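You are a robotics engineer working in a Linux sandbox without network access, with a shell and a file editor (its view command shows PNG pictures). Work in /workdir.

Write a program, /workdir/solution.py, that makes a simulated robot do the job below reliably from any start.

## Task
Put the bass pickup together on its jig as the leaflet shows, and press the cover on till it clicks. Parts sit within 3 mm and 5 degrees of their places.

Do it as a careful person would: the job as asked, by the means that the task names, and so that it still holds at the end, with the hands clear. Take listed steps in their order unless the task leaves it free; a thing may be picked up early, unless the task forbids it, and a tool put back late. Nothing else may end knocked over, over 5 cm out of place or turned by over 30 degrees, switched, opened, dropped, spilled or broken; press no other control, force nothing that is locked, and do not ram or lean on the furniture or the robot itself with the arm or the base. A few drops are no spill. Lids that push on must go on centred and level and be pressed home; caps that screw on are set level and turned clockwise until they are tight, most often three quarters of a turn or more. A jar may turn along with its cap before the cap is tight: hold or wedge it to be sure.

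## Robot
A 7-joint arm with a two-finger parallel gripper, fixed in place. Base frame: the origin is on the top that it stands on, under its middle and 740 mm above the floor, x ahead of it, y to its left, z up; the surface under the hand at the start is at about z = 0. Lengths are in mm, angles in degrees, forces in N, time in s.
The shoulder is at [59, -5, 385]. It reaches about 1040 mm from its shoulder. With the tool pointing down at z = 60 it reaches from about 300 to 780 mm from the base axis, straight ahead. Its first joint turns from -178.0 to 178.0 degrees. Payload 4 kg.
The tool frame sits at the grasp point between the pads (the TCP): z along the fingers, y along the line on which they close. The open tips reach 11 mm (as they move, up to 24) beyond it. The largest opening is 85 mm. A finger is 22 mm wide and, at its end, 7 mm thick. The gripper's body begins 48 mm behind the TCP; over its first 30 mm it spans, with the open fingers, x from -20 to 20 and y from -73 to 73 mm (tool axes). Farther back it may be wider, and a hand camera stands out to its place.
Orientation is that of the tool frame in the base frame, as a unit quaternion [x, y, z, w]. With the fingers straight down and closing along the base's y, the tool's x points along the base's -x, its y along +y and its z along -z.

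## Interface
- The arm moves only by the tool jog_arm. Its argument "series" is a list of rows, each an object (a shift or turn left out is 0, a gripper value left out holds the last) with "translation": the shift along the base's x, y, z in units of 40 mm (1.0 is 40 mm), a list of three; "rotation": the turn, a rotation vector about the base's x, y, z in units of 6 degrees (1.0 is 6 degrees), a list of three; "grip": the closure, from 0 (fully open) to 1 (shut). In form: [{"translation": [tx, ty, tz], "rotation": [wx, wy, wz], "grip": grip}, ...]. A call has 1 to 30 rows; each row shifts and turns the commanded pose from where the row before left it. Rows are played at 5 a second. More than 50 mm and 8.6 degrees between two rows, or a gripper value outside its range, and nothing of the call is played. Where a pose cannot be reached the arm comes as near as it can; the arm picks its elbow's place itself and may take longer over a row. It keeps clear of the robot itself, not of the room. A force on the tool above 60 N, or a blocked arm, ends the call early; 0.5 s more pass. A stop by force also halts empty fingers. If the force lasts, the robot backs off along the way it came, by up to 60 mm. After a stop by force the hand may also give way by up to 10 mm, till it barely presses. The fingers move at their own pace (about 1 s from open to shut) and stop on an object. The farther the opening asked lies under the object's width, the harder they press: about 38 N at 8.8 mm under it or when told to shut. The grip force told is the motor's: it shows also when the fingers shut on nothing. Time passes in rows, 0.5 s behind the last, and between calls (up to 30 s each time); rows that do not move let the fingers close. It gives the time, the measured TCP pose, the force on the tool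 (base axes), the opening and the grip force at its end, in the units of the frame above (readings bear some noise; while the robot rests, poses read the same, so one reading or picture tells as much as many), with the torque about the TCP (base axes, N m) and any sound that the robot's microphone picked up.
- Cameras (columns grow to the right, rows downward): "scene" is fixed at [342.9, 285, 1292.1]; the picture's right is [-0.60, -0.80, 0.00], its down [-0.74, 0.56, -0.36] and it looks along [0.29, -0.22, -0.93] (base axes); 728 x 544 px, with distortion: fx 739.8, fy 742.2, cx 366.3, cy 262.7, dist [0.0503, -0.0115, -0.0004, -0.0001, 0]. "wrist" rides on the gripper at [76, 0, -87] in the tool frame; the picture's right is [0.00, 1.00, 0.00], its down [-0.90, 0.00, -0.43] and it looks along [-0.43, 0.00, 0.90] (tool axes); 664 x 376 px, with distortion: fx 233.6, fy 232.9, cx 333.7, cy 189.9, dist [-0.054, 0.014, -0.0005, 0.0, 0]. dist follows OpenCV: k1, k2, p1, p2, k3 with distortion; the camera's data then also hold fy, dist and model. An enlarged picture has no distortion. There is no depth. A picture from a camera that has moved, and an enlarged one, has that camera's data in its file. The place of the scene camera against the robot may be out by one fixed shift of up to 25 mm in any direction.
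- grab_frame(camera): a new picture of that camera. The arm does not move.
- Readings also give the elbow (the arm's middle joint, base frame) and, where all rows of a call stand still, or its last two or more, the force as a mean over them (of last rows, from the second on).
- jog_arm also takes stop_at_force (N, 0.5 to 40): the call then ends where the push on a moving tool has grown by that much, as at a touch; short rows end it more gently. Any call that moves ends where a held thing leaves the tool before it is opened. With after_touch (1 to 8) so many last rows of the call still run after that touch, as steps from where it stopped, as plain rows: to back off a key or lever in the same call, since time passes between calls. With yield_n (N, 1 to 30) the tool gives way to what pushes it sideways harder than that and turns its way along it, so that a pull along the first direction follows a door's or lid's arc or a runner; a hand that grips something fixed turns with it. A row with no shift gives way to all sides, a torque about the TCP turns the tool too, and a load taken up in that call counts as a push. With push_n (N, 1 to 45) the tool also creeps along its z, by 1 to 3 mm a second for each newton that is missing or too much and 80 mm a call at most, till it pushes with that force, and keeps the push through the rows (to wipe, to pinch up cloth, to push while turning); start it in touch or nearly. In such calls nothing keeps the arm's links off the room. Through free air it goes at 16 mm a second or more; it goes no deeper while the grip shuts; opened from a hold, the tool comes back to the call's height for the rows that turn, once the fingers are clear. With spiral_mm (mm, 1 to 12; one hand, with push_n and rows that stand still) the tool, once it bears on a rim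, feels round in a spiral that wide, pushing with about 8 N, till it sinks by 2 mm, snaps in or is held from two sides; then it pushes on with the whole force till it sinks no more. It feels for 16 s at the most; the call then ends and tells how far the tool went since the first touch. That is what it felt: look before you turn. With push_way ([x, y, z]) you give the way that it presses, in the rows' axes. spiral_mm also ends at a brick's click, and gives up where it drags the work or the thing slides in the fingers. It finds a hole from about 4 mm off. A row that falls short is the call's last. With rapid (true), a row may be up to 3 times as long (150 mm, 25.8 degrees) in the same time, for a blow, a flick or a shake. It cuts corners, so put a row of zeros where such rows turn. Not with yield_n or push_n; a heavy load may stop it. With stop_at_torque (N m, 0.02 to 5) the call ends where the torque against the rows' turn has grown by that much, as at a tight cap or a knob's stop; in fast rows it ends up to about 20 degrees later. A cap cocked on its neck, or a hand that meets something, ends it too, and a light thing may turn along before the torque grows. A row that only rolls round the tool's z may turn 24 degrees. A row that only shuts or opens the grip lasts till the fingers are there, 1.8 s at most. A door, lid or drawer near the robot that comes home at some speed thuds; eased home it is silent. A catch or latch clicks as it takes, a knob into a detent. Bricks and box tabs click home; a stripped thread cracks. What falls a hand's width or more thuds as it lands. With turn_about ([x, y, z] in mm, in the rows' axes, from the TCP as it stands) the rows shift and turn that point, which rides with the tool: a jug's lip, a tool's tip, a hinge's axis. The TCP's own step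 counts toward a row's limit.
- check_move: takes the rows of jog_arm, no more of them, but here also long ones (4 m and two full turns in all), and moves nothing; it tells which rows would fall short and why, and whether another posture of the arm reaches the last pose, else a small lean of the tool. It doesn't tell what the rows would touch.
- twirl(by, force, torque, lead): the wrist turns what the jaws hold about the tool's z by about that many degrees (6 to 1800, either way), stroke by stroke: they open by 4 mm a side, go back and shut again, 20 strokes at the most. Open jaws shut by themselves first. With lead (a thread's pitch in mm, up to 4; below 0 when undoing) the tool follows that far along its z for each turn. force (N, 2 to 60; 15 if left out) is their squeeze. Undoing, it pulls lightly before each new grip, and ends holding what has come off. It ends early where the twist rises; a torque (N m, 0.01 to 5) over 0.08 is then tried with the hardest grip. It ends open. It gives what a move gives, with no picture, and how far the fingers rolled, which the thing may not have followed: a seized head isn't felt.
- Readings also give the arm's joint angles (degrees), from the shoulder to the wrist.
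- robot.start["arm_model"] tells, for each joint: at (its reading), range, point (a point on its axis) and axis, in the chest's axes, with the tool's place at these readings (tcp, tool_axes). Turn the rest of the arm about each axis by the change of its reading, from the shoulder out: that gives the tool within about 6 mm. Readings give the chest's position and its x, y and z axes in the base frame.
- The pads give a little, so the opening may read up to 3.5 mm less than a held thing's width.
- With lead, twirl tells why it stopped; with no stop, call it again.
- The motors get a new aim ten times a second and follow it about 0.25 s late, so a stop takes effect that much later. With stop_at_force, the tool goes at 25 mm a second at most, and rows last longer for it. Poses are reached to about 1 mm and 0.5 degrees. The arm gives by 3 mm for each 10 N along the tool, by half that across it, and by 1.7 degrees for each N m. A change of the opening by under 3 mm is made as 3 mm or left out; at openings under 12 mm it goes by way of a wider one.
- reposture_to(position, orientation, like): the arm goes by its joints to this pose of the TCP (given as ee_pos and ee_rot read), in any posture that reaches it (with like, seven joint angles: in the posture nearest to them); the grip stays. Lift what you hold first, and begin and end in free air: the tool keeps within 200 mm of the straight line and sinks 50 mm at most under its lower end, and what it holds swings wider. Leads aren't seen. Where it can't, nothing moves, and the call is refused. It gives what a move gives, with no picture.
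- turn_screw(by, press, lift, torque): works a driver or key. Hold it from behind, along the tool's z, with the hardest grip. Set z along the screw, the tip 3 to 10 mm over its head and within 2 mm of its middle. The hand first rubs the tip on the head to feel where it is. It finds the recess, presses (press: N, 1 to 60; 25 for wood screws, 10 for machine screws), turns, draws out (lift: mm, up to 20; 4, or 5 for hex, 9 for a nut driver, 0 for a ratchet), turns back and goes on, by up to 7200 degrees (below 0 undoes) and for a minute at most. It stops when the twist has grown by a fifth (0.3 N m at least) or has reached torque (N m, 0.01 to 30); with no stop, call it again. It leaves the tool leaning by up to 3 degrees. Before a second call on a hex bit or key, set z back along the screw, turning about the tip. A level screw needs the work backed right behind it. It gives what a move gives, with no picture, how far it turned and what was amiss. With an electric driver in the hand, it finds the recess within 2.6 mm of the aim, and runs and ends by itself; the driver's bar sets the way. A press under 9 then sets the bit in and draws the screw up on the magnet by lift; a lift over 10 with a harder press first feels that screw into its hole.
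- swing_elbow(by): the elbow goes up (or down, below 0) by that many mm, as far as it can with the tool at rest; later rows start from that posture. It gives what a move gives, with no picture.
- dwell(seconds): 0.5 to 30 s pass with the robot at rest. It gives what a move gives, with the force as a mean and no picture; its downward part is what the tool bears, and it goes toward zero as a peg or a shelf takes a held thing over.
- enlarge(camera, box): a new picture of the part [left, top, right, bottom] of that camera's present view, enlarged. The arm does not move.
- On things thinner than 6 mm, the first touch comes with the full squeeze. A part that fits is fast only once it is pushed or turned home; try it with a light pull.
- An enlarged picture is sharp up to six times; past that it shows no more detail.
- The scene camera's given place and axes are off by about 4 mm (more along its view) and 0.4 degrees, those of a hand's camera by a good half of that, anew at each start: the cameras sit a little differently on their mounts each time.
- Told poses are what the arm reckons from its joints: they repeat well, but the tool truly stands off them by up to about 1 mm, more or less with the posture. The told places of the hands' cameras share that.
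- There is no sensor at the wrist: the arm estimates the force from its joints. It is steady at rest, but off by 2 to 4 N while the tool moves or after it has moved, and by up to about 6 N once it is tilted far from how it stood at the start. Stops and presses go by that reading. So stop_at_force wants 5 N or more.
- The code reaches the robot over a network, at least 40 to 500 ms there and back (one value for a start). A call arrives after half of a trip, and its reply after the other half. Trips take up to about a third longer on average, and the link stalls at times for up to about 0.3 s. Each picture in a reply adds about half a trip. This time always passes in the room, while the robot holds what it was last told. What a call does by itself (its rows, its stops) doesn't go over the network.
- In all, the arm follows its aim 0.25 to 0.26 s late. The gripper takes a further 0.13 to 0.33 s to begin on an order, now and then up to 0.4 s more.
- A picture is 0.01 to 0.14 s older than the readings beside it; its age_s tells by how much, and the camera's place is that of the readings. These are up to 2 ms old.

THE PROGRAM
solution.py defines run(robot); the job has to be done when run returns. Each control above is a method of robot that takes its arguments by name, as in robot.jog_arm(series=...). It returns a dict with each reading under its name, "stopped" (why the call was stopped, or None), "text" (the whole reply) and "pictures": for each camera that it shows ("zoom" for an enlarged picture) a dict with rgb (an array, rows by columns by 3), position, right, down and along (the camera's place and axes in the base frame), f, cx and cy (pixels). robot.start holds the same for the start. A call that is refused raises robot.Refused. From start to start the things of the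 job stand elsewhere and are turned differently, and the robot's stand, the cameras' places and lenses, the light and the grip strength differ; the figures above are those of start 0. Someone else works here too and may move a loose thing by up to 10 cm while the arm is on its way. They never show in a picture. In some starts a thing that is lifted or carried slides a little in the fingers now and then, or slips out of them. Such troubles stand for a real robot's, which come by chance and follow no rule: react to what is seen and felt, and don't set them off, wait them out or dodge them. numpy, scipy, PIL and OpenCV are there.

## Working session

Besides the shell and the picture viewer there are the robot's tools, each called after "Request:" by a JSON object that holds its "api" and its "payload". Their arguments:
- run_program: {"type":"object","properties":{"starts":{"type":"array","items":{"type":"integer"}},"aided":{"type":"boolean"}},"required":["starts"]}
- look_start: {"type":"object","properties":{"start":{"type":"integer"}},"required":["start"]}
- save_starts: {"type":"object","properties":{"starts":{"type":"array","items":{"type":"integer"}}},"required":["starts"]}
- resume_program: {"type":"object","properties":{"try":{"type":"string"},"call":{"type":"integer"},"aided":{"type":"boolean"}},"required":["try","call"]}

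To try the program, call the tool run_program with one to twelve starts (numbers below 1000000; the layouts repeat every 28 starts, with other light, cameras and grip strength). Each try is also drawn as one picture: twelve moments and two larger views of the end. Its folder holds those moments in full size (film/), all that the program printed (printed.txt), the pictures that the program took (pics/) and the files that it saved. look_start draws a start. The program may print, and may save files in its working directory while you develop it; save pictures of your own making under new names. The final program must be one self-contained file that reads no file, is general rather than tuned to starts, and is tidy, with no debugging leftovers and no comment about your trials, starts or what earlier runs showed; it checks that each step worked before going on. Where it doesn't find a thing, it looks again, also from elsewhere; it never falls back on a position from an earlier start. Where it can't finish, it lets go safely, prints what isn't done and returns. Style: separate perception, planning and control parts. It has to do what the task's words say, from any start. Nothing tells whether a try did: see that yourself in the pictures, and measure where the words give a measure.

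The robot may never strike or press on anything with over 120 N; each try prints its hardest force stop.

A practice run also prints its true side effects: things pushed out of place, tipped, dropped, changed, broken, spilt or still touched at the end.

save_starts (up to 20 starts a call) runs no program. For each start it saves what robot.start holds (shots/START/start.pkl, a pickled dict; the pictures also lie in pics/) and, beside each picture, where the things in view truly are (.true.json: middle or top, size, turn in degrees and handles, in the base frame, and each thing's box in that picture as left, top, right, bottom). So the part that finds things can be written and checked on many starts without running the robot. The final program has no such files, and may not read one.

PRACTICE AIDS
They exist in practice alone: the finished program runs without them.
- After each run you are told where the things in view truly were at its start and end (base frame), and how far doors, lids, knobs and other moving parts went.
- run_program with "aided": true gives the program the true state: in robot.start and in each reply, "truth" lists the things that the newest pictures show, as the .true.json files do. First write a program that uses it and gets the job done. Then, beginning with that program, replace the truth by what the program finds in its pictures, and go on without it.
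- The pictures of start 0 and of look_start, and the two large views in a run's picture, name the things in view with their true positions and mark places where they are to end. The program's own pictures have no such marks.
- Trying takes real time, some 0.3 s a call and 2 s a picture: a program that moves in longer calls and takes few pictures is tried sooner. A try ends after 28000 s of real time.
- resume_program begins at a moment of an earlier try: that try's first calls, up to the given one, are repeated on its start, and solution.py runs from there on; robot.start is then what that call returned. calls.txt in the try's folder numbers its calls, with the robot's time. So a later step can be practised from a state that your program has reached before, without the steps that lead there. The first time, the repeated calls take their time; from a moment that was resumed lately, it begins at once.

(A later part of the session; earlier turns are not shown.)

```bash
cd /workdir; cat dev/src/80*.py
```

```text
# ======================================================================================
# The job: the steps of the leaflet
# ======================================================================================

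@dataclass(frozen=True)
class Step:
    """A part and its seat on something that is already built. Heights count from the seat."""

    title: str
    shape: Shape
    base: Shape
    place: tuple
    entry: float      # where the part first meets what guides it
    ledge: float      # what the fingertips come down on
    play: float       # sideways, within which the part is aimed
    slack: float = 2.5   # sideways, within which it has to be seen in the end


COIL_TOP = BAR_HEIGHT + COIL_HEIGHT
STEPS = [
    Step("base plate on the jig", PLATE, JIG, (0, 0, JIG_TOP), PIN_TOP, 0.0, 0.8),
    *[Step(f"ferrite bar {number}", BAR, PLATE, (0, y, PLATE_THICKNESS), 4.0, 4.0, 0.5, slack=1.7)
      for number, y in enumerate((-POCKET_OFFSET, POCKET_OFFSET), 1)],
    Step("coil on its posts", COIL, PLATE, (0, 0, PLATE_THICKNESS + BAR_HEIGHT), 7.0, 0.0, 0.5),
    *[Step(f"pole piece {number}", POLE, COIL, (x, 0, -BAR_HEIGHT), COIL_TOP, COIL_TOP, 0.4)
      for number, x in enumerate(POLE_PLACES, 1)],
    Step("cover pressed on", COVER, COIL, (0, 0, -BAR_HEIGHT), POLE_LENGTH, 0.0, 0.5),
]
ATTEMPTS, SURVEYS = 12, 7                # at most, for one part and for the whole job
OVERSHOOT = 2.0                          # by which a move goes on past the touch that it seeks
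OFF_KEEPER, OFF_STOP = 1.8, 3.2          # a bar's distances from them as it comes down
AIMS = ((0, 0), (0.7, 0), (-0.7, 0), (0, 0.7), (0, -0.7))


class Job:
    def __init__(self, robot):
        self.arm = Arm(robot)
        self.eyes = Eyes(robot, self.arm)
        self.bench = Bench(self.arm, self.eyes)
        self.to_do = list(STEPS)
        self.grasp = None    # how the hand holds a part
        self.held = None     # that part, with its pose in the tool frame
        self.misses = 0      # grasps that failed in this step

    def base(self, step):
        return next(thing for thing in self.bench.built if thing.shape is step.base)

    def seat(self, step):
        return self.base(step).pose @ pose(step.place)

    def assemble(self):
        self.bench.explore()
        while self.to_do:
            self.install(self.to_do[0])

    def install(self, step):
        """Brings a part to its seat, and takes it up again wherever it ends until it sits there."""
        self.misses, self.arm.heard_click = 0, False
        for _ in range(ATTEMPTS):
            try:
                self.take_stock(step, *self.attempt(step))
            except Trouble as trouble:
                print(f"{step.title}: {trouble}")
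                self.let_go()
            if step not in self.to_do:
                return
            if self.bench.surveys >= SURVEYS:
                break
        raise Trouble(f"{step.title} failed again and again")

    def attempt(self, step):
        """Moves a part once; tells where the hand had it last, and whether it was felt to go home."""
        part, felt_home = None, False
        try:
            grasp = self.find_grasp(step)
            part = grasp.part
            self.bench.loose.remove(part)
            if grasp.pull is not None:
                self.drag(grasp)
            else:
                self.take(grasp)
                felt_home = grasp.end is not None and self.set_in(step)
                if not felt_home:
                    self.park()
        except Trouble as trouble:
            print(f"{step.title}: {trouble}")
            self.put_by()
        return self.let_go() or part, felt_home

    def take_stock(self, step, part, felt_home):
        """Looks what has come of an attempt: the part is in its seat, or has to be found again."""
        if part is None:
            self.bench.survey()
        else:
            if part.kind is step.shape and distance(part.pose, self.seat(step)) < 50:
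                self.check(step, felt_home)
            if self.bench.missing(part.kind):
                self.bench.search(part.middle)
            if felt_home and step in self.to_do and self.bench.missing(step.shape):
                self.tick_off(step, self.seat(step))
        self.keep_lucky_falls(step.shape)

    def keep_lucky_falls(self, shape):
        """A part that has fallen into an open seat stays there if it sits well."""
        for step in [step for step in self.to_do if step.shape is shape and shape in (BAR, POLE)]:
            for part in list(self.bench.loose):
                if part.shape is shape and distance(levelled(part.pose, 0), levelled(self.seat(step), 0)) < 1.5:
                    self.bench.loose.remove(part)
                    if not self.check(step, False) and self.bench.missing(shape):
                        self.bench.loose.append(part)

    def tick_off(self, step, frame):
        self.bench.built.append(Thing(step.shape, levelled(frame, self.seat(step)[2, 3])))
        self.to_do.remove(step)

    def grasps_for(self, step):
        """The ways to get on, the best first: take the part straight to its seat, take it to a free
        spot, drag it into the open, or clear away another part that hems it in."""
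        bench = self.bench
        parts = [part for part in bench.loose if part.kind is step.shape]
        parts = [part for part in parts if bench.on_work(part)] or parts
        direct = [grasp for part in parts for grasp in seating_grasps(part, self.seat(step), bench.solids(part))]
        yield from sorted(direct, key=lambda grasp: grasp.cost)[:6]
        for part in parts:
            yield from parking_grasps(part, bench.free_spots(part.middle), bench.solids(part))
        for part in parts:
            yield from dragging_grasps(part, bench.solids(part), bench.in_area)
        for other in bench.loose:
            if other not in parts and clearance(other.solids, solids_of(parts)) < 20:
                yield from parking_grasps(other, bench.free_spots(other.middle), bench.solids(other))

    def choose(self, step):
        """The best grasp that the arm can reach; after a miss, one farther down the list."""
        reachable = (grasp for grasp in self.grasps_for(step)
                     if self.bench.can_go(grasp.tool(APPROACH), grasp.tool()))
        options = list(itertools.islice(reachable, 2 * self.misses + 1))
        if not options:
            raise Trouble(f"there is no way to take a {step.shape.name}")
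        return options[-1]

    def find_grasp(self, step):
        """Goes to a part and measures it there; plans anew if it is not where it was seen."""
        for leeway in (1.0, 1.0, 1.5, 2.0, 3.0, 3.0):
            self.arm.raise_elbow()
            grasp = self.choose(step)
            part = grasp.part
            seen = self.bench.look_again(part, grasp.tool(APPROACH))
            if seen is None:
                self.bench.loose.remove(part)
                self.bench.ghosts.append(part)
                self.bench.search(part.middle)
                continue
            same = (seen.shape is part.shape and distance(seen.pose, part.pose) < 4 * leeway
                    and angle_between(seen.pose, part.pose) < 6 * leeway)
            part.shape, part.pose = seen.shape, seen.pose
            if same and with_room(grasp, self.bench.solids(part)):
                return grasp
        raise Trouble(f"no {step.shape.name} stays where it is seen")

    def take(self, grasp):
        arm, part, grip, up = self.arm, grasp.part, grasp.grip, grasp.part.pose[:3, 2]
        self.misses += 1
        arm.open_to(grasp.opening)
        arm.home_in(grasp.tool(part.shape.size[2] - min(grip.tip_heights) + 5), up, 0.7)
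        if arm.feel(grasp.tool(-grip.sink), up) > 2.0 + grip.sink:
            raise Trouble("the fingers met something on their way down")
        arm.shut()
        if not grip.width - 1.5 < arm.gap < grip.width + (1.5 if grasp.end is not None else 4):
            arm.open_to(grasp.opening)
            raise Trouble(f"the fingers did not close well on the {part.shape.name}")
        self.grasp, self.held = grasp, grasp.held(arm.tool)
        arm.rise(10)
        self.misses -= 1

    def drag(self, grasp):
        up = grasp.part.pose[:3, 2]
        self.arm.shut()
        self.arm.home_in(grasp.tool(5), up, 1.0)
        self.arm.feel(grasp.tool(-4), up)
        self.arm.wipe(grasp.pull, 2.5)
        self.misses = 0

    def look_at_hold(self, step, bumped):
        """Measures the part in the hand and the work under it in the same pictures."""
        part = Thing(step.shape, self.arm.tool @ self.held.pose)
        both = np.vstack([part.bounds(8), Thing(step.shape, self.seat(step)).bounds(8)])
        near = both[apply(inverse(self.arm.tool), both)[:, 0] > 0]
        near = np.vstack([near + 14 * self.arm.tool[:3, 0], near - 18 * self.arm.tool[:3, 0]])
        views = [self.eyes.close(np.vstack([both, self.base(step).bounds()])), self.eyes.close(near)]
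        tool = views[0].tool
        tips = apply(inverse(self.held.pose), pad_corners(self.grasp.grip.width))[:, 2].min()
        part = fit_in_hand(Thing(step.shape, tool @ self.held.pose), tool, views,
                           step.shape.size[2] - tips, bumped)
        self.held = Thing(part.shape, inverse(tool) @ part.pose, part.match)
        self.bench.measure_work(views, self.base(step), part.solids)

    def tool_over(self, step, height):
        """The tool's pose that holds the part at a height over its seat."""
        return self.seat(step) @ flat_pose(0, 0, height, self.grasp.end) @ inverse(self.held.pose)

    def set_in(self, step):
        """Lowers the held part into its seat; tells whether it went all the way down."""
        arm = self.arm
        for x, y in AIMS:
            self.bench.go(self.tool_over(step, step.entry + 10), self.held.solids)
            self.look_at_hold(step, bumped=(x, y) != AIMS[0])
            if self.held.match < POOR_MATCH:
                break
            tool = shifted(self.tool_over(step, step.entry + 2.5), self.seat(step)[:3, :3] @ (x, y, 0))
            if {BAR: self.put_bar, COVER: self.put_cover}.get(step.shape, self.put_part)(step, tool):
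                return True
            arm.rise(self.tool_over(step, step.entry + 10)[2, 3] - arm.tool[2, 3])
        return False

    def lower(self, step):
        """Goes down till the part or the fingertips touch; gives how far that is from the end."""
        tips = apply(inverse(self.held.pose), pad_corners(self.grasp.grip.width))[:, 2].min()
        return self.arm.feel(self.tool_over(step, max(step.ledge - tips, 0.0) - OVERSHOOT), EZ) - OVERSHOOT

    def put_part(self, step, tool):
        self.arm.home_in(tool, EZ, step.play)
        return self.lower(step) < 4.0

    def put_bar(self, step, tool):
        """Sets a bar on the pocket's outer rim and wipes it inward till it drops in along the
        keeper; then dips its front end to the floor and slides it up to the stop there."""
        arm, seat = self.arm, self.seat(step)
        outward = np.sign(step.place[1]) * seat[:3, 1]
        forward = np.sign(tool[:3, 0] @ seat[:3, 0]) * seat[:3, 0]
        arm.home_in(shifted(tool, (OFF_KEEPER - 0.6) * outward - (OFF_STOP - 0.6) * forward), EZ, step.play)
        if self.lower(step) > 4.5:
            return False
        arm.wipe(-(OFF_KEEPER + 1.5 * OVERSHOOT) * outward, 2.5)
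        if self.lower(step) > 2.2:
            return False
        tips = apply(arm.tool, tip_reach(BAR_WIDTH) * EZ)
        arm.move([pose(tips, turn(4.5 * np.cross(EZ, forward))) @ shifted(arm.tool, -tips)])
        arm.wipe((OFF_STOP + OVERSHOOT) * forward, 0.8)
        return True

    def put_cover(self, step, tool):
        if not self.put_part(step, tool):
            return False
        for force in (30, 42):
            if not self.arm.heard_click:
                self.arm.press(force, 3)
        return self.arm.heard_click

    def park(self):
        """Sets the held part down on a free spot, so that it can be taken afresh."""
        self.arm.raise_elbow()
        bench, spots = self.bench, self.bench.free_spots(self.arm.tool[:3, 3])
        for tool in itertools.islice(parking_poses(self.held, self.grasp.grip, spots, bench.solids()), 40):
            if bench.can_go(raised(tool, 22), tool, self.held.solids):
                bench.go(raised(tool, 22), self.held.solids)
                self.arm.home_in(raised(tool, 8), EZ, 1.5)
                self.arm.feel(raised(tool, -5.0), EZ)
                return
        raise Trouble("there is no free spot to set the part down")

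    def put_by(self):
        """After a trouble: sets down what the fingers still hold, on a free spot or else right there."""
        with contextlib.suppress(Trouble):
            if self.held and self.arm.holding:
                self.arm.lift_clear(15)
                self.park()
                return
        with contextlib.suppress(Trouble):
            if self.held and self.arm.holding:
                self.arm.feel(levelled(self.arm.tool, 0.0), EZ)

    def let_go(self):
        """Opens the hand and takes it up; gives the part where the hand had it last."""
        part = self.held and Thing(self.held.shape, self.arm.tool @ self.held.pose)
        if part:
            self.arm.open_to(self.grasp.grip.openings[-1])
        self.held = self.grasp = None
        self.arm.lift_clear(APPROACH)
        self.arm.open_to(FULL_OPENING)
        return part

    def inspect(self, step):
        """Measures the work and what lies at the step's seat."""
        bench, part = self.bench, Thing(step.shape, self.seat(step))
        station = self.arm.aim
        if distance(station, part.pose) > 110 or not self.eyes.faces(part.middle):
            station = viewpoint(part.middle, part.pose[2, 3] + 85)
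        station = raised_clear(station, hand_load(FULL_OPENING), bench.solids() + part.solids, 14.0)
        views = bench.look_round(np.vstack([part.bounds(14), self.base(step).bounds()]), station)
        bench.measure_work(views, self.base(step), part.solids)
        seat, hiders = self.seat(step), bench.screens() if step.shape is not COVER else []
        if step.shape is POLE:
            guesses = [Thing(POLE, raised(seat, height)) for height in (0, 4, 9)]
            return best_fit(guesses, views, (0.5, 0.5, 4, 0.1, 0.1, 0.1), 3.0, 0.65, hiders=hiders)
        part = fit(Thing(step.shape, seat), views, (2, 2, 2, 2, 2, 2), 4.0, seat[:3, :3], hiders)
        guesses = [Thing(step.shape, seat @ pose(shift * EX)) for shift in (0, -0.8, 0.8)]
        level = best_fit(guesses, views, (2, 2, 0.3, 0.01, 0.01, 2), 1.6, 0.9, seat[:3, :3], hiders)
        return level if level.match > part.match - (0.15 if step.shape is BAR else 0.08) else part

    def check(self, step, felt_home):
        """Looks whether the part sits in its place. If it lies askew there, it counts as loose."""
        least_match, most_height = (0.45, 2.3) if felt_home else (0.7, 1.2)
        for _ in range(2):
            part, seat = self.inspect(step), self.seat(step)
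            off = np.abs(part.bounds() - Thing(step.shape, seat).bounds()).max(0)
            in_line = part.match > least_match and np.hypot(*off[:2]) < (step.slack if felt_home else 1.2)
            if step.shape is not POLE or not in_line or off[2] < 1.5:
                break
            self.push_down(part, seat)
        seated = in_line and off[2] < most_height and (step.shape is not COVER or self.arm.heard_click)
        if seated:
            self.tick_off(step, part.pose)
        elif part.match > 0.8:
            self.bench.loose.append(part)
        return seated

    def push_down(self, pole, seat):
        """Pushes a pole piece that stands high in its hole home with the shut fingertips."""
        ends = [seat @ pose(POLE_LENGTH * EZ, turn((0, 0, end)) @ DOWN) @ pose(-tip_reach(0) * EZ)
                for end in ACROSS]
        tool = min(ends, key=lambda end: angle_between(end, self.arm.aim))
        self.arm.shut()
        self.bench.go(raised(tool, pole.pose[2, 3] - seat[2, 3] + 20))
        self.arm.home_in(raised(tool, pole.pose[2, 3] - seat[2, 3] + 4), EZ, 1.0)
        self.arm.feel(raised(tool, -1.5), EZ)
        self.let_go()

    def withdraw(self):
        """Leaves the hand empty and well clear of the work."""
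        self.put_by()
        self.let_go()
        self.arm.rise(max(200 - self.arm.tool[2, 3], 0))


def run(robot):
    job = Job(robot)
    try:
        job.assemble()
    except (Trouble, robot.Refused) as trouble:
        print(f"Stopped: {trouble}. Not done: {', '.join(step.title for step in job.to_do)}.")
    with contextlib.suppress(Trouble, robot.Refused):
        job.withdraw()
```

```bash
cd /workdir; cat dev/src/30*.py dev/src/40*.py; cat dev/t28.py dev/t30.py
```

```text
# ======================================================================================
# Perception: pictures
# ======================================================================================

# Colours against the green mat: log(red / green), log(blue / green), their spreads, and the
# range of log(green).
COLOURS = {
    "mat": (0.00, 0.00, 0.06, 0.06, (-1.0, 0.45)),
    "walnut": (0.52, -0.13, 0.08, 0.10, (-0.7, 0.15)),
    "beech": (0.43, -0.19, 0.07, 0.08, (0.1, 0.75)),
    "brass": (0.48, -0.72, 0.14, 0.24, (-0.6, 1.1)),
    "black": (0.24, 0.15, 0.09, 0.10, (-1.6, -0.05)),
    "cream": (0.30, -0.03, 0.06, 0.06, (0.35, 1.1)),
    "paper": (0.25, 0.08, 0.07, 0.08, (0.45, 1.5)),
}


class View:
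    """A picture without distortion, with the camera's place and what blocks its sight."""

    def __init__(self, picture):
        self.focal = float(picture["f"])
        self.centre = np.array([picture["cx"], picture["cy"]], float)
        axes = np.array([picture["right"], picture["down"], picture["along"]], float).T
        self.pose = pose(picture["position"], Rotation.from_matrix(axes).as_matrix())
        self.hiders = []
        self.rgb = self._undistorted(picture).astype(np.float32)
        self.size = np.array(self.rgb.shape[1::-1])
        self.smooth = cv2.GaussianBlur(self.rgb, (0, 0), 0.6 if "dist" in picture else 1.0)
        self.shine = np.log(self.smooth[..., 2] + 8.0)   # steel stands out most in blue

    def _undistorted(self, picture):
        rgb = np.ascontiguousarray(picture["rgb"])
        if picture.get("dist") is None:
            return rgb
        (cx, cy), f = self.centre, self.focal
        lens = np.array([[f, 0, cx], [0, picture.get("fy", f), cy], [0, 0, 1]])
        ideal = np.array([[f, 0, cx], [0, f, cy], [0, 0, 1]])
        maps = cv2.initUndistortRectifyMap(lens, np.array(picture["dist"], float), None, ideal,
                                           rgb.shape[1::-1], cv2.CV_32FC1)
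        return cv2.remap(rgb, *maps, cv2.INTER_CUBIC, borderMode=cv2.BORDER_REPLICATE)

    @property
    def eye(self):
        return self.pose[:3, 3]

    def local(self, points):
        return apply(inverse(self.pose), points)

    def pixels(self, local):
        return local[..., :2] / np.maximum(local[..., 2:], 1.0) * self.focal + self.centre

    def contains(self, pixels, border=3):
        return np.all((pixels > border) & (pixels < self.size - 1 - border), axis=-1)

    def shows(self, points, hiders=()):
        """Which of the points lie in the picture with nothing in front of them."""
        local = self.local(points)
        free = self.contains(self.pixels(local)) & (local[:, 2] > 20)
        for frame, block in self.hiders + list(hiders):
            back = inverse(frame)
            free &= ~crosses(block, apply(back, points), apply(back, self.eye))
        return free

    def free_mask(self):
        mask = np.ones(self.rgb.shape[:2], np.uint8)
        for frame, block in self.hiders:
            outline = self.pixels(self.local(apply(frame, corners(block))))
            cv2.fillConvexPoly(mask, cv2.convexHull(np.clip(outline, -4e3, 4e3).astype(np.int32)), 0)
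        return cv2.erode(mask, np.ones((5, 5), np.uint8), borderValue=0).astype(np.float32)

    def relative_colours(self):
        """The picture divided by the mat's colour, which takes out exposure and colour cast."""
        rgb = self.rgb + 4.0
        soft = cv2.blur(rgb, (5, 5))[::3, ::3].reshape(-1, 3)
        redness = soft[:, 0] / soft[:, 1]
        lit = soft[:, 1] > 30
        greenest = np.percentile(redness[lit], 3) if lit.any() else 1.0
        mat = lit & (redness < greenest + 0.08) & (soft[:, 2] < soft[:, 1])
        return rgb / (np.median(soft[mat], axis=0) if mat.any() else np.median(soft, axis=0))


def sample(image, pixels):
    flat = pixels.reshape(len(pixels), -1, 2).astype(np.float32)
    values = cv2.remap(image, flat, None, cv2.INTER_LINEAR, borderMode=cv2.BORDER_REPLICATE)
    return values.reshape(pixels.shape[:-1] + image.shape[2:])


def likeness(colours, name):
    """From 0 to 1: how much colours that are relative to the mat look like a material."""
    red, blue, red_spread, blue_spread, (dark, light) = COLOURS[name]
    r, g, b = np.moveaxis(np.log(np.maximum(colours, 1e-3)), -1, 0)
    off = ((r - g - red) / red_spread) ** 2 + ((b - g - blue) / blue_spread) ** 2
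    off += ((g - np.clip(g, dark, light)) / 0.08) ** 2
    return (1 / (1 + (off / 2.5) ** 3)).astype(np.float32)


# ======================================================================================
# Perception: fitting models to the edges in pictures
# ======================================================================================

@dataclass
class Edges:
    """Model points and, for each, the plane through the eye in which its edge was found."""

    view: View
    points: np.ndarray
    normals: np.ndarray
    found: np.ndarray
    grain: float

    def misfit(self, motion=np.eye(4)):
        return dot(self.normals, apply(motion, self.points) - self.view.eye)


def find_edges(view, things, reach, hiders=()):
    """Looks across each visible model edge, up to `reach` mm, for the nearest clear step."""
    points, tangents = [], []
    for thing in things:
        outline, shows = thing.shape.contour(apply(inverse(thing.pose), view.eye))
        outline = apply(thing.pose, outline)
        others = solids_of(other for other in things if other is not thing)
        shows &= view.shows(outline, list(hiders) + others)
        points.append(outline[shows])
        tangents.append(thing.shape.tangent[shows] @ thing.pose[:3, :3].T)
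    points, tangents = np.vstack(points), np.vstack(tangents)
    if len(points) < 6:
        return None
    local = view.local(points)
    grain = float(np.median(local[:, 2])) / view.focal
    pixels = view.pixels(local)
    along = unit(view.pixels(view.local(points + 0.1 * tangents)) - pixels)
    across = along[:, ::-1] * (1, -1)
    span = int(np.clip(reach / grain, 2, 60))
    offsets = np.arange(-span - 2, span + 3)
    stagger = np.array([-1, 0, 1]) * np.clip(0.4 / grain, 0.7, 3.0)
    grid = (pixels[:, None, None] + along[:, None, None] * stagger[:, None, None]
            + across[:, None, None] * offsets[:, None])
    profile = sample(view.smooth, grid).mean(1)
    step = np.linalg.norm(profile[:, 2:] - profile[:, :-2], axis=2)
    step /= profile.mean((1, 2))[:, None] + 25.0
    before, here, after = step[:, :-2], step[:, 1:-1], step[:, 2:]
    peaks = here * (here >= before) * (here >= after)
    best = np.arange(len(points)), (peaks * np.exp(-(offsets[2:-2] / span) ** 2)).argmax(1)
    bend = np.minimum(before[best] - 2 * here[best] + after[best], -1e-6)
    shift = offsets[2:-2][best[1]] + np.clip(0.5 * (before[best] - after[best]) / bend, -0.5, 0.5)
    seen = pixels + across * shift[:, None]
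    rays = np.c_[(seen - view.centre) / view.focal, np.ones(len(seen))]
    normals = unit(np.cross(rays, np.c_[along, 0 * shift])) @ view.pose[:3, :3].T
    return Edges(view, points, normals, (peaks[best] > 0.045) & view.contains(seen), grain)


def edge_weights(edges, misfit, reach):
    scale = max(0.25 * reach, 0.6 * edges.grain)
    return edges.found / (1 + (misfit / scale) ** 2) ** 2 / (0.2 + edges.grain) ** 2


def match_of(all_edges):
    """The share of the visible model edges that lie on edges in the pictures."""
    hits = sum(np.sum(e.found & (np.abs(e.misfit()) < 0.22 + 0.55 * e.grain)) / e.grain ** 2
               for e in all_edges)
    count = sum(len(e.points) / e.grain ** 2 for e in all_edges)
    return float(hits / count) if count else 0.0


def narrowing(reach):
    """Search widths from the given one down to a fine one."""
    return np.geomspace(max(reach, 0.9), 0.7, 3 + int(reach > 1.6) + 2 * int(reach > 3.5))


def fit_motion(things, views, spread, reach, axes=np.eye(3), hiders=(), pivot=None):
    """The one rigid motion that lays the things on their edges, and how well they then match.

    `spread` tells how far the shifts along `axes` and the turns about them may be trusted to go.
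    """
    pivot = things[0].middle if pivot is None else pivot
    stiffness = np.diag(np.asarray(spread, float) ** -2)
    change, motion = np.zeros(6), np.eye(4)

    def moved_edges(width):
        moved = [Thing(thing.shape, motion @ thing.pose) for thing in things]
        return [e for e in (find_edges(view, moved, width, hiders) for view in views) if e]

    for width in narrowing(reach):
        all_edges = moved_edges(width)
        centre = apply(motion, pivot)
        rows = [(e, e.misfit(), np.c_[e.normals @ axes,
                                      np.radians(np.cross(e.points - centre, e.normals) @ axes)])
                for e in all_edges]
        step = np.zeros(6)
        for softness in (3.0, 2.0, 1.0, 1.0):
            matrix, vector = stiffness.copy(), stiffness @ change
            for edges, misfit, slope in rows:
                weights = edge_weights(edges, misfit + slope @ step, width * softness)
                matrix += slope.T @ (slope * weights[:, None])
                vector += slope.T @ (weights * misfit)
            step = -np.linalg.solve(matrix, vector)
        change += step
        motion = pose(pivot + axes @ change[:3], turn(axes @ change[3:])) @ pose(-pivot)
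    return motion, match_of(moved_edges(0.7))


def fit(thing, views, spread, reach, axes=np.eye(3), hiders=()):
    motion, match = fit_motion([thing], views, spread, reach, axes, hiders)
    return Thing(thing.shape, motion @ thing.pose, match)


def best_fit(guesses, views, spread, reach, enough, axes=np.eye(3), hiders=()):
    """Fits one guess after the other until one matches well enough; gives the best."""
    best = None
    for guess in guesses:
        result = fit(guess, views, spread, reach, axes, hiders)
        if best is None or result.match > best.match + 0.02:
            best = result
        if best.match >= enough:
            break
    return best


# ======================================================================================
# Perception: the hand's camera
# ======================================================================================

class Eyes:
    """Takes pictures with the hand's camera."""

    def __init__(self, robot, arm):
        self.robot, self.arm = robot, arm
        self.lens = View(robot.grab_frame(camera="wrist")["pictures"]["wrist"])
        self.told_mount = self.mount = inverse(arm.tool) @ self.lens.pose

    def _view(self, picture):
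        view = View(picture)
        view.tool = pose(self.arm.tool[:3, 3], (view.pose @ inverse(self.told_mount))[:3, :3])
        view.pose = view.tool @ self.mount
        view.hiders = [(view.tool, block) for block in finger_blocks(self.arm.gap)]
        return view

    def calibrate(self):
        """Finds how the camera truly sits on the hand from a picture of the open pads."""
        span = box(14, self.arm.gap / 2 + 12, (-32, 18))
        view = self.close(apply(self.arm.tool, corners(span)))
        view.pose, view.hiders = self.told_mount, []
        pads, fits = pads_shape(self.arm.gap), []
        for shift in itertools.product((0, -3.5, 3.5), repeat=3):
            motion, match = fit_motion([Thing(pads, pose(shift))], [view], (9, 9, 9, 2, 2, 2),
                                       2.5, pivot=view.eye + shift)
            fits.append((match, motion @ pose(shift)))
            if match > 0.9:
                break
        match, motion = max(fits, key=lambda entry: entry[0])
        self.mount = inverse(motion) @ self.told_mount
        return match

    def wide(self):
        return self._view(self.robot.grab_frame(camera="wrist")["pictures"]["wrist"])

    def _pixels(self, points):
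        camera = self.arm.tool @ self.mount
        return self.lens.pixels(apply(inverse(camera), points))

    def faces(self, point):
        """Whether a point is near, well inside the picture and not behind the fingers."""
        local, eye = apply(inverse(self.arm.tool), point[None]), self.mount[:3, 3]
        hidden = any(crosses(block + [[-8.0], [8.0]], local, eye)[0]
                     for block in finger_blocks(self.arm.gap))
        sight = apply(self.arm.tool, eye) - point
        return (not hidden and self.lens.contains(self._pixels(point[None]), 35)[0]
                and np.linalg.norm(sight) < 360 and 12 < np.degrees(np.arccos(unit(sight)[2])) < 45)

    def close(self, points):
        """An enlarged picture of the part of the view that holds the points."""
        pixels, size = self._pixels(points), self.lens.size - 1
        low, high = np.clip(pixels.min(0), 0, size), np.clip(pixels.max(0), 0, size)
        half = size / 2 * max(((high - low) / size).max(), 1 / 6)
        middle = np.clip((low + high) / 2, half, size - half)
        frame = [int(round(value)) for value in (*(middle - half), *(middle + half))]
        return self._view(self.robot.enlarge(camera="wrist", box=frame)["pictures"]["zoom"])
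from t27 import *
res=[]
for o in data:
    b,views,seat=setup(o); hiders=b.screens(); ax=seat[:3,:3]
    level=best_fit([Thing(BAR,seat@pose(s*EX)) for s in(0,-.8,.8)],views,(2,2,.3,.01,.01,2),1.6,.9,ax,hiders)
    end=-np.sign(views[-1].tool[:3,0]@seat[:3,0])
    ride=best_fit([Thing(BAR,seat@pose((end*d,0,1.0),turn((0,-end*2.0,0)))) for d in(1.6,2.8)],views,(1,2,.3,.01,.01,2),1.6,.9,ax,hiders)
    x=lambda t:apply(inverse(seat),t.pose[:3,3])*(-end,1,1)
    res.append((level.match-ride.match,o['run'],o['step'][-1],truth(o,seat),'level %.2f %s'%(level.match,x(level).round(1)),'ride %.2f %s'%(ride.match,x(ride).round(1)),o['chk'].split()[3]))
for r in sorted(res,key=lambda r:r[0])[:24]: print('%.2f'%r[0],*r[1:])
print(np.percentile([r[0] for r in res],[10,25,50,75]))
import sys,glob,pickle,re,json
sys.path.insert(0,'/workdir/dev')
import numpy as np,cv2
from wrap import *
data=pickle.load(open('dev/barlook.pkl','rb'))
def setup(o):
    b=Bench(None,type('E',(),{})()); restore(b,o['state']); views=[]
    for p in o['pics']:
        v=View(p['pictures']['zoom']); v.tool=pose(p['ee_pos'],(v.pose@inverse(o['told']))[:3,:3]); v.pose=v.tool@o['state']['mount']
        v.hiders=[(v.tool,k) for k in finger_blocks(p['finger_gap'])]; views.append(v)
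    seen=Thing(SH[o['last'][1][0][0]],o['last'][1][0][1],float(re.search(r' m(\d\.\d+)',o['log']).group(1)))
    b.loose=[t for t in b.loose if not(t.kind is BAR and distance(t.pose,seen.pose)<18)]
    return b,views,seen
def grounded(bar,views,solids,hiders):
    line=apply(bar.pose,np.outer(np.linspace(-26,26,14),EX))*(1,1,0)+(bar.top[2]+1)*EZ
    level=max(ground_under(p,solids) for p in line)
    fits=[]
    for way in [bar]+other_way_up(bar):
        top=bar.top; sight=views[-1].eye-top; top=top+sight*(level+way.shape.size[2]-top[2])/sight[2]
        fits.append(fit(Thing(way.shape,flat_pose(*top[:2],level,yaw_of(bar.pose))),views,(3,3,0.4,.01,.01,3),2.0,hiders=hiders))
    return level,fits
if __name__=='__main__':
  for o in data:
    b,views,seen=setup(o); level,fits=grounded(seen,views,solids_of(b.things),b.screens())
    m=re.search(r'\| e\[(.*?)\] y\S+ t(\d+) \[(.*?),',o['log']); t=int(m.group(2)); e=np.array(m.group(1).split(),float)
    tr='flat' if t<2 or t>178 else 'edge' if 88<t<92 else 'lean'
    k=near(seen,o['truth'])
    f={x.shape:x for x in fits}; best=max(fits,key=lambda x:x.match)
    name=lambda x:'edge' if x.shape is BAR_ON_EDGE else 'flat'
    odd=name(seen)!=tr or name(best)!=tr or abs(e[2])>0.9 or best.match<seen.match-0.1
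    if odd: print(o['run'],o['n'],'TRUE',tr,t,m.group(3),'| seen',name(seen),'m%.2f t%.0f'%(seen.match,tilt_of(seen.pose)),e,'| level %.1f'%level,*['%s m%.2f z%.1f %s'%(name(x),x.match,x.pose[2,3]-level,(x.middle-k['centre']).round(1) if k else '') for x in(f[BAR],f[BAR_ON_EDGE])])
```

```bash
cd /workdir; cat dev/src/35*.py
```

```text
# ======================================================================================
# Perception: finding things on the table
# ======================================================================================

LYING_FLAT = (8, 8, 0.7, 0.1, 0.1, 8)
LYING_ANYHOW = (8, 8, 8, 8, 8, 8)
MATERIALS = {JIG: "walnut", REST: "beech", BLOCK: "beech", PLATE: "brass", BAR: "black",
             COIL: "black", COVER: "cream"}
IN_HAND = (0.5, 0.01, 0.02, 0.02, 0.1, 0.03)
GOOD_MATCH, FAIR_MATCH, POOR_MATCH = 0.55, 0.44, 0.36


class TopView:
    """Pictures joined into one view from straight above, sharp at a chosen height."""

    def __init__(self, views, centre, half_size, cell=2.0):
        self.centre, self.cell = np.asarray(centre, float)[:2], cell
        self.count = 2 * int(half_size / cell) + 1
        self.layers = [(view, np.dstack([view.relative_colours(), view.free_mask()]))
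                       for view in views]

    def place(self, cells):
        return (np.asarray(cells) - self.count // 2) * self.cell + self.centre

    def colours_at(self, points):
        """The colours at a grid of points, from the steepest views; zero where none sees."""
        total = np.zeros(points.shape[:-1] + (4,), np.float32)
        for view, layer in self.layers:
            local = view.local(points)
            values = sample(layer, np.clip(view.pixels(local), -2, view.size + 1))
            steepness = (view.eye[2] - points[..., 2]) / np.linalg.norm(local, axis=-1)
            weight = values[..., 3] * (local[..., 2] > 20) * steepness ** 12
            weight *= (view.focal / view.eye[2]) ** 2
            values[..., 3] = 1.0
            total += values * weight[..., None]
        return total[..., :3] / np.maximum(total[..., 3:], 1e-12)

    def colours(self, height):
        flat = self.place(np.dstack(np.meshgrid(*[np.arange(self.count)] * 2)))
        return self.colours_at(np.dstack([flat, np.full(flat.shape[:2], height)]))

    def share(self, points, *materials):
        colours = self.colours_at(np.asarray(points, float)[None])[0]
        seen = colours.any(axis=1)
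        found = sum(likeness(colours[seen], name) for name in materials)
        return float(np.minimum(found, 1).mean()) if seen.any() else 0.0

    def search(self, terms, yaws, count, apart):
        """The best places (score, x, y, yaw) of a pattern of weighted rectangles.

        A term is a map, a weight for its sum over a rectangle, and that rectangle's x and y span.
        """
        size = int(self.count * 1.42) | 1
        best, best_yaw = np.full((2, self.count, self.count), -9.0, np.float32)
        for yaw in yaws:
            warp = cv2.getRotationMatrix2D((self.count // 2,) * 2, yaw, 1.0)
            warp[:, 2] += (size - self.count) // 2
            turned, score = {}, np.zeros((size, size), np.float32)
            for layer, weight, x_span, y_span in terms:
                if id(layer) not in turned:
                    turned[id(layer)] = cv2.warpAffine(layer, warp, (size, size))
                low, high = np.array([x_span, y_span]).T / self.cell
                kernel = tuple(int(k) | 1 for k in high - low)
                means = cv2.blur(turned[id(layer)], kernel, borderType=cv2.BORDER_CONSTANT)
                score += weight * np.roll(means, -np.round((low + high) / 2).astype(int), (1, 0))
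            score = cv2.warpAffine(score, warp, best.shape, flags=cv2.WARP_INVERSE_MAP | 1)
            best_yaw[score > best] = yaw
            best = np.maximum(best, score)
        places = []
        for _ in range(count):
            _, score, _, cell = cv2.minMaxLoc(best)
            places.append((score, *self.place(cell), float(best_yaw[cell[::-1]])))
            cv2.circle(best, cell, int(apart / self.cell), -9.0, -1)
        return places


def rough_places(top, shape, base_height, count):
    """Places where a patch of the shape's colour and size lies on the table."""
    length, width, height = shape.size
    layer = likeness(top.colours(base_height + height), MATERIALS[shape])
    areas = [(length + 2 * grow) * (width + 2 * grow) for grow in (3, 9)]
    terms = [(layer, weight, (-length / 2 - grow, length / 2 + grow),
              (-width / 2 - grow, width / 2 + grow))
             for weight, grow in ((1.0, -1), (areas[0] / (areas[1] - areas[0]), 3),
                                  (-areas[1] / (areas[1] - areas[0]), 9))]
    around = rectangle(length / 2 + 16, width / 2 + 16, 0, 6.0)[0]
    on_mat = shape in (JIG, REST, BLOCK)
    ground = ("mat",) if on_mat else ("mat", "beech", "walnut", "brass")
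    things = [Thing(shape, flat_pose(x, y, base_height, yaw), score)
              for score, x, y, yaw in top.search(terms, range(0, 180, 5), count, width * 0.9)]
    return [thing for thing in things
            if thing.match > 0.25 and top.share(apply(thing.pose, around), *ground) > 0.25]


def views_of(thing, views, limit=3):
    """The views that show most of the thing, the finest first."""
    points = thing.bounds()
    useful = [view for view in views if view.shows(points).mean() > 0.4]
    return sorted(useful, key=lambda view: np.linalg.norm(view.eye - thing.middle) / view.focal)[:limit]


def along_sight(thing, view, rise):
    """The thing's pose, higher by `rise` but at the same place in the view."""
    sight = view.eye - thing.middle
    return shifted(thing.pose, sight * rise / sight[2])


def other_way_up(thing):
    """A bar that lies on its other side in the same place; other things stay as they are."""
    shape = {BAR: BAR_ON_EDGE, BAR_ON_EDGE: BAR}.get(thing.shape)
    return [Thing(shape, thing.pose)] if shape else []


def on_its_face(thing):
    """A bar, described from the face that it rests on; other things stay as they are."""
    shapes = [each.shape for each in [thing] + other_way_up(thing)]
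    ways = [Thing(shape, pose(thing.middle, thing.pose[:3, :3] @ turn(90 * quarter * EX))
                  @ pose(-shape.size[2] / 2 * EZ), thing.match) for quarter, shape in enumerate(2 * shapes)]
    return min(ways, key=lambda way: tilt_of(way.pose)) if thing.kind is BAR else thing


def turned_like(thing, other):
    """The thing, described from the end at which the other one is."""
    ends = [thing.pose, thing.pose @ spin((0, 0, 180))]
    return Thing(thing.shape, min(ends, key=lambda end: angle_between(end, other.pose)), thing.match)


def leaning_fit(thing, views, reach, hiders=()):
    """Fits a thing that may lean on something, from a spread of slopes."""
    def tipped(start, roll, pitch, shift=0.0):
        centre = pose(thing.shape.size[2] / 2 * EZ)
        return Thing(thing.shape, start @ centre @ pose((shift, 0, 0), turn((roll, pitch, 0))) @ inverse(centre))

    slopes = ((3, 0, 0), (9, 0, -8), (9, 0, 8), (14, 0, -13), (14, 0, 13), (14, 0, 0), (6, 20, 0),
              (6, -20, 0), (12, 0, -24), (12, 0, 24), (-4, 0, -15), (-4, 0, 15), (2, 38, 0), (2, -38, 0))
    guesses = [tipped(along_sight(thing, views[0], rise), roll, pitch) for rise, roll, pitch in slopes]
    best = best_fit(guesses, views, LYING_ANYHOW, reach, 0.92, hiders=hiders)
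    if 0.4 < best.match < 0.92:
        guesses = [tipped(best.pose, 0, pitch, shift) for shift in (0, -5, 5) for pitch in (0, -5, 5)]
        guesses += [tipped(best.pose, roll, 0) for roll in (-14, 14)]
        best = best_fit(guesses, views, LYING_ANYHOW, reach * 0.7, 0.92, hiders=hiders)
    return on_its_face(best)


def settle(thing, views, hiders=(), reach=6.0):
    """Fits a roughly placed thing: lying flat if that matches, else leaning on something."""
    views = views_of(thing, views)
    if not views:
        return Thing(thing.shape, thing.pose)
    shifts = [(0, 0), (-10, 0), (10, 0), (0, -10), (0, 10), (-20, 0), (20, 0)]
    guesses = [Thing(thing.shape, thing.pose @ flat_pose(*shift))
               for shift in shifts if np.all(np.abs(shift) < thing.shape.size[:2] / 5)]
    best = best_fit(guesses, views, LYING_FLAT, reach, 0.85, hiders=hiders)
    if thing.shape in (JIG, REST, BLOCK):
        return best
    if clearance(best.solids, list(hiders), 1.0) < -3:
        best.match -= 0.15
    for guess in other_way_up(thing) if best.match < 0.85 else []:
        other = fit(guess, views, LYING_FLAT, reach, hiders=hiders)
        best = other if other.match > best.match + 0.08 else best
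    if best.match < 0.82:
        leaning = leaning_fit(thing, views, reach, hiders)
        if leaning.match > best.match + 0.12 and leaning.bounds()[:, 2].min() > -4:
            best = leaning
    return best


def plainest(thing, views, hiders=()):
    """A fitted thing as level, or else as only sloping lengthwise, unless it clearly is not."""
    level = levelled(thing.pose)
    slope = -np.degrees(np.arcsin(thing.pose[2, 0]))
    for start, pitch in ((level, 0.01), (level @ spin((0, slope, 0)), 5.0)):
        start = Thing(thing.shape, shifted(start, thing.middle - Thing(thing.shape, start).middle))
        plain = fit(start, views, (3, 3, 3, 0.01, pitch, 3), 1.5, level[:3, :3], hiders)
        slight = np.abs(start.bounds() - thing.bounds()).max() < 1.0
        if plain.match > thing.match - (0.25 if slight else 0.06):
            return plain
    return thing


def fit_in_hand(part, tool, views, overlap, bumped):
    """Fits a held part where it was gripped, or else where it has slid down between the pads.

    After it has bumped into something, it may also have swung round the line between the pads.
    """
    axes = tool[:3, :3]
    best = fit(part, views, IN_HAND, 2.0, axes)
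    if best.match < 0.85 and bumped:
        pinch = pose(part.middle + (part.shape.size[2] - overlap) / 2 * part.pose[:3, 2], axes)
        guesses = [Thing(part.shape, pinch @ spin(swing * EY) @ inverse(pinch) @ part.pose)
                   for swing in (-2, 2, -5, 5, -9, 9)]
        swung = best_fit(guesses, views, (0.5, 0.01, 0.1, 0.02, 1.5, 0.03), 1.5, 0.95, axes)
        best = swung if swung.match > best.match + 0.1 else best
    if best.match < 0.85 and overlap > 6.0:
        guesses = [Thing(part.shape, raised(part.pose, -slide)) for slide in np.arange(1.5, overlap - 1, 1.5)]
        slid = best_fit(guesses, views, (0.05, 0.01, 1.0, 0.02, 0.3, 0.03), 1.5, 0.95, axes)
        best = slid if slid.match > best.match + 0.1 else best
    return best


def overlaps(thing, others):
    """Whether the thing's middle lies in the room that another one takes up."""
    for other in others:
        local = apply(inverse(other.pose), thing.middle)
        low, high = other.shape.blocks[0]
        twin = 8.0 * (thing.kind is other.kind)
        if np.all(local[:2] > low[:2] - 1) and np.all(local < high + (1, 1, 1 + twin)):
            return True
    return False


def find_things(top, views, shape, wanted, known=(), levels=(0.0,), least_match=GOOD_MATCH):
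    """Up to `wanted` things of a shape that are not among the known ones, the best first."""
    rough = [thing for level in levels for thing in rough_places(top, shape, level, wanted + 2)]
    parts = [thing for thing in known if thing.shape not in (JIG, REST, BLOCK, PLATE)]
    fitted = []
    for thing in rough:
        if not overlaps(thing, parts + [other for other in fitted if other.match > 0.8]):
            thing = settle(thing, views, solids_of(known))
            fitted += [] if overlaps(thing, known) else [thing]
    chosen = []
    for thing in sorted(fitted, key=lambda thing: -thing.match):
        if thing.match > least_match and not overlaps(thing, chosen):
            chosen.append(thing)
    if shape is REST:
        chosen = [with_rails_placed(top, thing) for thing in chosen]
    return chosen[:wanted]


def with_rails_placed(top, rest):
    """The rest is nearly symmetric; the bars lie on the half that holds the long rails."""
    xs, ys = np.meshgrid(np.arange(-30, 31, 4), np.arange(-62, -8, 3))
    points = np.c_[xs.ravel(), ys.ravel(), np.full(xs.size, RAIL_TOP)]
    turns = [rest.pose, rest.pose @ spin((0, 0, 180))]
    return Thing(REST, min(turns, key=lambda frame: top.share(apply(frame, points), "beech")),
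                 rest.match)


def sheet_scores(top, frames):
    """For many poses of the leaflet: how well its lower edge and its sides part paper from mat.

    One of the sides may be out of sight, or stand against the floor.
    """
    lower = np.outer(np.linspace(-200, 200, 16), EX)
    side = np.outer(np.linspace(8, 130, 16), EY)
    bands = np.array([[edge + 9 * inward, edge - 11 * inward] for edge, inward in
                      ((lower, EY), (side - 210 * EX, EX), (side + 210 * EX, -EX))])
    colours = top.colours_at(np.array([apply(frame, bands.reshape(-1, 3)) for frame in frames]))
    colours = colours.reshape(-1, *bands.shape)
    parted = (likeness(colours[:, :, 0], "paper") * likeness(colours[:, :, 1], "mat")).mean(2)
    return parted[:, 0] * parted[:, 1:].max(1) * (0.8 + 0.2 * parted[:, 1:].min(1))


def find_leaflet(top, views):
    """The leaflet: a white edge on the mat that ends in the sheet's side, as a table's edge does not."""
    colours = top.colours(0.0)
    terms = [(likeness(colours, "paper"), 1.0, (-170, 170), (1, 15)),
             (likeness(colours, "mat"), 1.0, (-170, 170), (-15, -3))]
    frames = [flat_pose(x, y, 1.0, yaw) @ flat_pose(slide, 0, 0, skew) @ spin(LEAFLET_SLOPE * EX)
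              for _, x, y, yaw in top.search(terms, range(0, 360, 3), 16, 90)
              for slide in range(-120, 121, 6) for skew in (-1.5, 1.5)]
    for index in np.argsort(-sheet_scores(top, frames))[:8]:
        leaflet = fit(Thing(LEAFLET, frames[index]), views, (15, 15, 1, 0.3, 0.3, 4), 12.0)
        if leaflet.match > 0.7 and sheet_scores(top, [leaflet.pose])[0] > 0.4:
            return [leaflet]
    return []


def mat_outline(top):
    """The outline of the mat, which covers the table, as far as it is in view."""
    green = (likeness(top.colours(0.0), "mat") > 0.5).astype(np.uint8)
    cells = cv2.findNonZero(cv2.morphologyEx(green, cv2.MORPH_OPEN, np.ones((9, 9), np.uint8)))
    return None if cells is None else cv2.convexHull(top.place(cells).astype(np.float32))


def depth_inside(outline, point):
    return cv2.pointPolygonTest(outline, (float(point[0]), float(point[1])), True)


def open_mat(top, outline, spots):
    """Those of the spots that lie on bare mat, well inside its edges."""
    ring = np.vstack([circle(0, radius, 16)[0] for radius in (20, 45, 70)])
    return [spot for spot in spots if depth_inside(outline, spot) > 85 and top.share(spot + ring, "mat") > 0.6]


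# ======================================================================================
# Perception: pole pieces, which mirror their surroundings but for a bright top
# ======================================================================================

STANDING = (4, 4, 0.6, 0.1, 0.1, 0.1)
SUNK = (3, 3, 3, 0.1, 0.1, 0.1)
GLINT_HEIGHTS = np.arange(6.0, 78.0, 2.0)
FAINT_STREAK, CLEAR_STREAK = 0.3, 0.45


def glint_map(view):
    """How much the small bright patches of a picture stand out, and the pixels where they peak."""
    grain = view.eye[2] / view.focal
    disc = cv2.getStructuringElement(cv2.MORPH_ELLIPSE, (int(15 / grain) | 1,) * 2)
    patches = cv2.morphologyEx(view.shine, cv2.MORPH_TOPHAT, disc)
    patches = cv2.GaussianBlur(patches, (0, 0), 1.6 / grain) * view.free_mask()
    peaks = (patches == cv2.dilate(patches, disc)) & (patches > 0.1)
    return patches, np.argwhere(peaks)[:, ::-1]


def rays_through(view, pixels):
    return np.c_[(pixels - view.centre) / view.focal, np.ones(len(pixels))] @ view.pose[:3, :3].T


def bright_solids(known):
    """The known things that a pole piece does not stand out against, with a margin."""
    solids = [solid for thing in known if thing.kind in (LEAFLET, COVER, POLE) for solid in thing.solids]
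    solids += [solid for thing in known if thing.shape in (JIG, PLATE) for solid in thing.solids[1:]]
    return [(frame, block + [[-2.5], [2.5]]) for frame, block in solids]


def glints(views, known):
    """Points in space that are bright in several views and on no known thing; the likeliest first."""
    solids, bright, maps = solids_of(known), bright_solids(known), [glint_map(view) for view in views]
    found = []
    for index, view in enumerate(views):
        rays = rays_through(view, maps[index][1])
        rays = rays[rays[:, 2] < -0.8 * np.hypot(*rays[:, :2].T)]
        if not len(rays):
            continue
        points = view.eye + rays[:, None] * ((GLINT_HEIGHTS - view.eye[2]) / rays[:, 2:])[..., None]
        flat = points.reshape(-1, 3)
        seen = np.reshape([other.shows(flat, solids) & other.shows(2 * flat - other.eye, bright)
                           for other in views], (len(views), *points.shape[:2]))
        values = np.array([sample(patches, np.clip(other.pixels(other.local(points)), 0, other.size))
                           for other, (patches, _) in zip(views, maps)])
        scores = np.sum(np.sqrt(np.maximum(values, 0)) * seen, 0) / (seen.sum(0) + 1.0)
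        scores = (scores + 0.5 * np.where(seen, values, 9.0).min(0)) * seen[index]
        found += [(row.max(), ray[row.argmax()]) for row, ray in zip(scores, points) if row.max() > 0.25]
    chosen = []
    for score, point in sorted(found, key=lambda entry: -entry[0])[:200]:
        if (all(np.linalg.norm(point - other) > 15 for _, other in chosen)
                and clearance([(pose(point), box(0.1, 0.1, 0.1))], solids, 5.0) > 2.5):
            level = ground_under(point, solids)
            likely = abs(point[2] - level - 25) < 6 or point[2] - level < 12
            chosen.append((score * (1.0 if likely else 0.6) * (0.7 if level else 1.0), point))
    return [point for _, point in sorted(chosen, key=lambda entry: -entry[0])]


def ground_under(point, solids):
    """The height of the highest surface under a point."""
    heights = [0.0]
    for frame, block in solids:
        x, y, z = apply(inverse(frame), point)
        if z > block[1, 2] and np.all(np.clip((x, y), *block[:, :2]) == (x, y)):
            heights.append(apply(frame, (x, y, block[1, 2]))[2])
    return max(heights)


def streak_contrast(views, middles, axes):
    """For many poles on their sides: by how much each is brighter than what is round it."""
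    along = np.linspace(-10, 10, 5)[:, None] * axes[:, None]
    contrasts = []
    for view in views:
        sight = unit(view.eye - middles)
        side = unit(np.cross(axes, sight))[:, None]
        lit = unit(np.cross(axes, np.cross(sight + EZ, axes)))
        crest, line = (middles + 3.6 * lit)[:, None], middles[:, None] + along
        tip = 14.5 * axes[:, None] + np.linspace(-1.5, 1.5, 5)[:, None] * side
        points = np.concatenate([crest + along - 1.2 * side, crest + along + 1.2 * side,
                                 line - 5.2 * side, line + 5.2 * side, crest - tip, crest + tip], axis=1)
        pixels = np.clip(view.pixels(view.local(points)), 0, view.size)
        values = sample(view.shine, pixels).reshape(-1, 6, 5)
        bright, dark = values[:, :2].mean(1), values[:, 2:].mean(2)
        contrasts.append(0.7 * (bright.min(1) - dark.max(1)) + 0.3 * (bright.mean(1) - dark.mean(1)))
    return np.mean(contrasts, axis=0)


def lying_pole(middle, views, rise, slope):
    """The pole on its side that shows best near a point, within some rise and slope."""
    random = np.random.default_rng(0)
    limits = np.array([13, 13, rise, 90, slope])
    samples = random.uniform(-1, 1, (4000, 5)) * limits
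    for spread in 0.12 * 0.6 ** np.arange(6):
        yaw, pitch = np.radians(samples[:, 3:].T)
        axes = np.c_[np.cos(yaw) * np.cos(pitch), np.sin(yaw) * np.cos(pitch), -np.sin(pitch)]
        contrasts = streak_contrast(views, middle + samples[:, :3], axes)
        best = samples[np.argsort(-contrasts)[:20]]
        samples = np.vstack([best, np.repeat(best, 60, 0) + random.normal(0, spread, (1200, 5)) * limits])
    frame = flat_pose(*middle + best[0, :3], best[0, 3]) @ spin(best[0, 4] * EY) @ pose(-POLE_RADIUS * EZ)
    return Thing(LYING_POLE, frame, contrasts.max())


def bare_mat_round(pole, view, solids):
    """The least share of mat on any side of a fallen pole; a streak on a larger thing has little."""
    colours, frame, shares = view.relative_colours(), levelled(pole.pose, 0.0), [1.0]
    ends = np.array(list(itertools.product((21, 23, 25), (-3, 0, 3), (0,))))
    sides = np.array(list(itertools.product((-10, -5, 0, 5, 10), (10, 13), (0,))))
    for patch in (ends, -ends, sides, -sides):
        points = apply(frame, patch)
        points = points[view.shows(points, solids + pole.solids)]
        if len(points) > 3:
            shares.append(likeness(sample(colours, view.pixels(view.local(points))), "mat").mean())
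    return float(min(shares))


def standing_pole(glint, level, views, solids):
    """The upright pole piece that fits best under a point, or under a glint close to it."""
    patches, peaks = glint_map(views[-1])
    rays = rays_through(views[-1], peaks[np.argsort(-patches[peaks[:, 1], peaks[:, 0]])[:4]])
    tops = views[-1].eye + rays * (level + POLE_LENGTH - views[-1].eye[2]) / rays[:, 2:]
    tops = [glint] + [top for top in tops if np.hypot(*(top - glint)[:2]) < 18]
    guesses = [Thing(POLE, flat_pose(*top[:2], level)) for top in tops]
    return best_fit(guesses, views, STANDING, 4.0, 0.7, hiders=solids)


def find_pole(glint, views, solids):
    """The pole piece, standing or fallen, whose bright top is near a point; or None."""
    level, under_top = ground_under(glint, solids), glint[2] - POLE_LENGTH
    pole = standing_pole(glint, level, views, solids)
    if pole.match > GOOD_MATCH + 0.05 * (under_top < level - 9):
        return pole
    pole = lying_pole(np.append(glint[:2], level + POLE_RADIUS), views, 0.0, 0.0)
    if len(views) > 1:
        leaning = lying_pole(glint - POLE_RADIUS * EZ, views, 9.0, 60.0)
        if (leaning.match > 1.4 * pole.match and tilt_of(leaning.pose) > 15
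                and abs(clearance(leaning.solids, solids + [TABLE])) < 3):
            pole = leaning
    if pole.match < CLEAR_STREAK + 0.1 and under_top > -4:
        sunk = fit(Thing(POLE, flat_pose(*glint[:2], under_top)), views, SUNK, 4.0, hiders=solids)
        if sunk.match > 0.68:
            return sunk
    if pole.match > FAINT_STREAK and (level > 0 or bare_mat_round(pole, views[-1], solids) > 0.4):
        return pole
    return None
```

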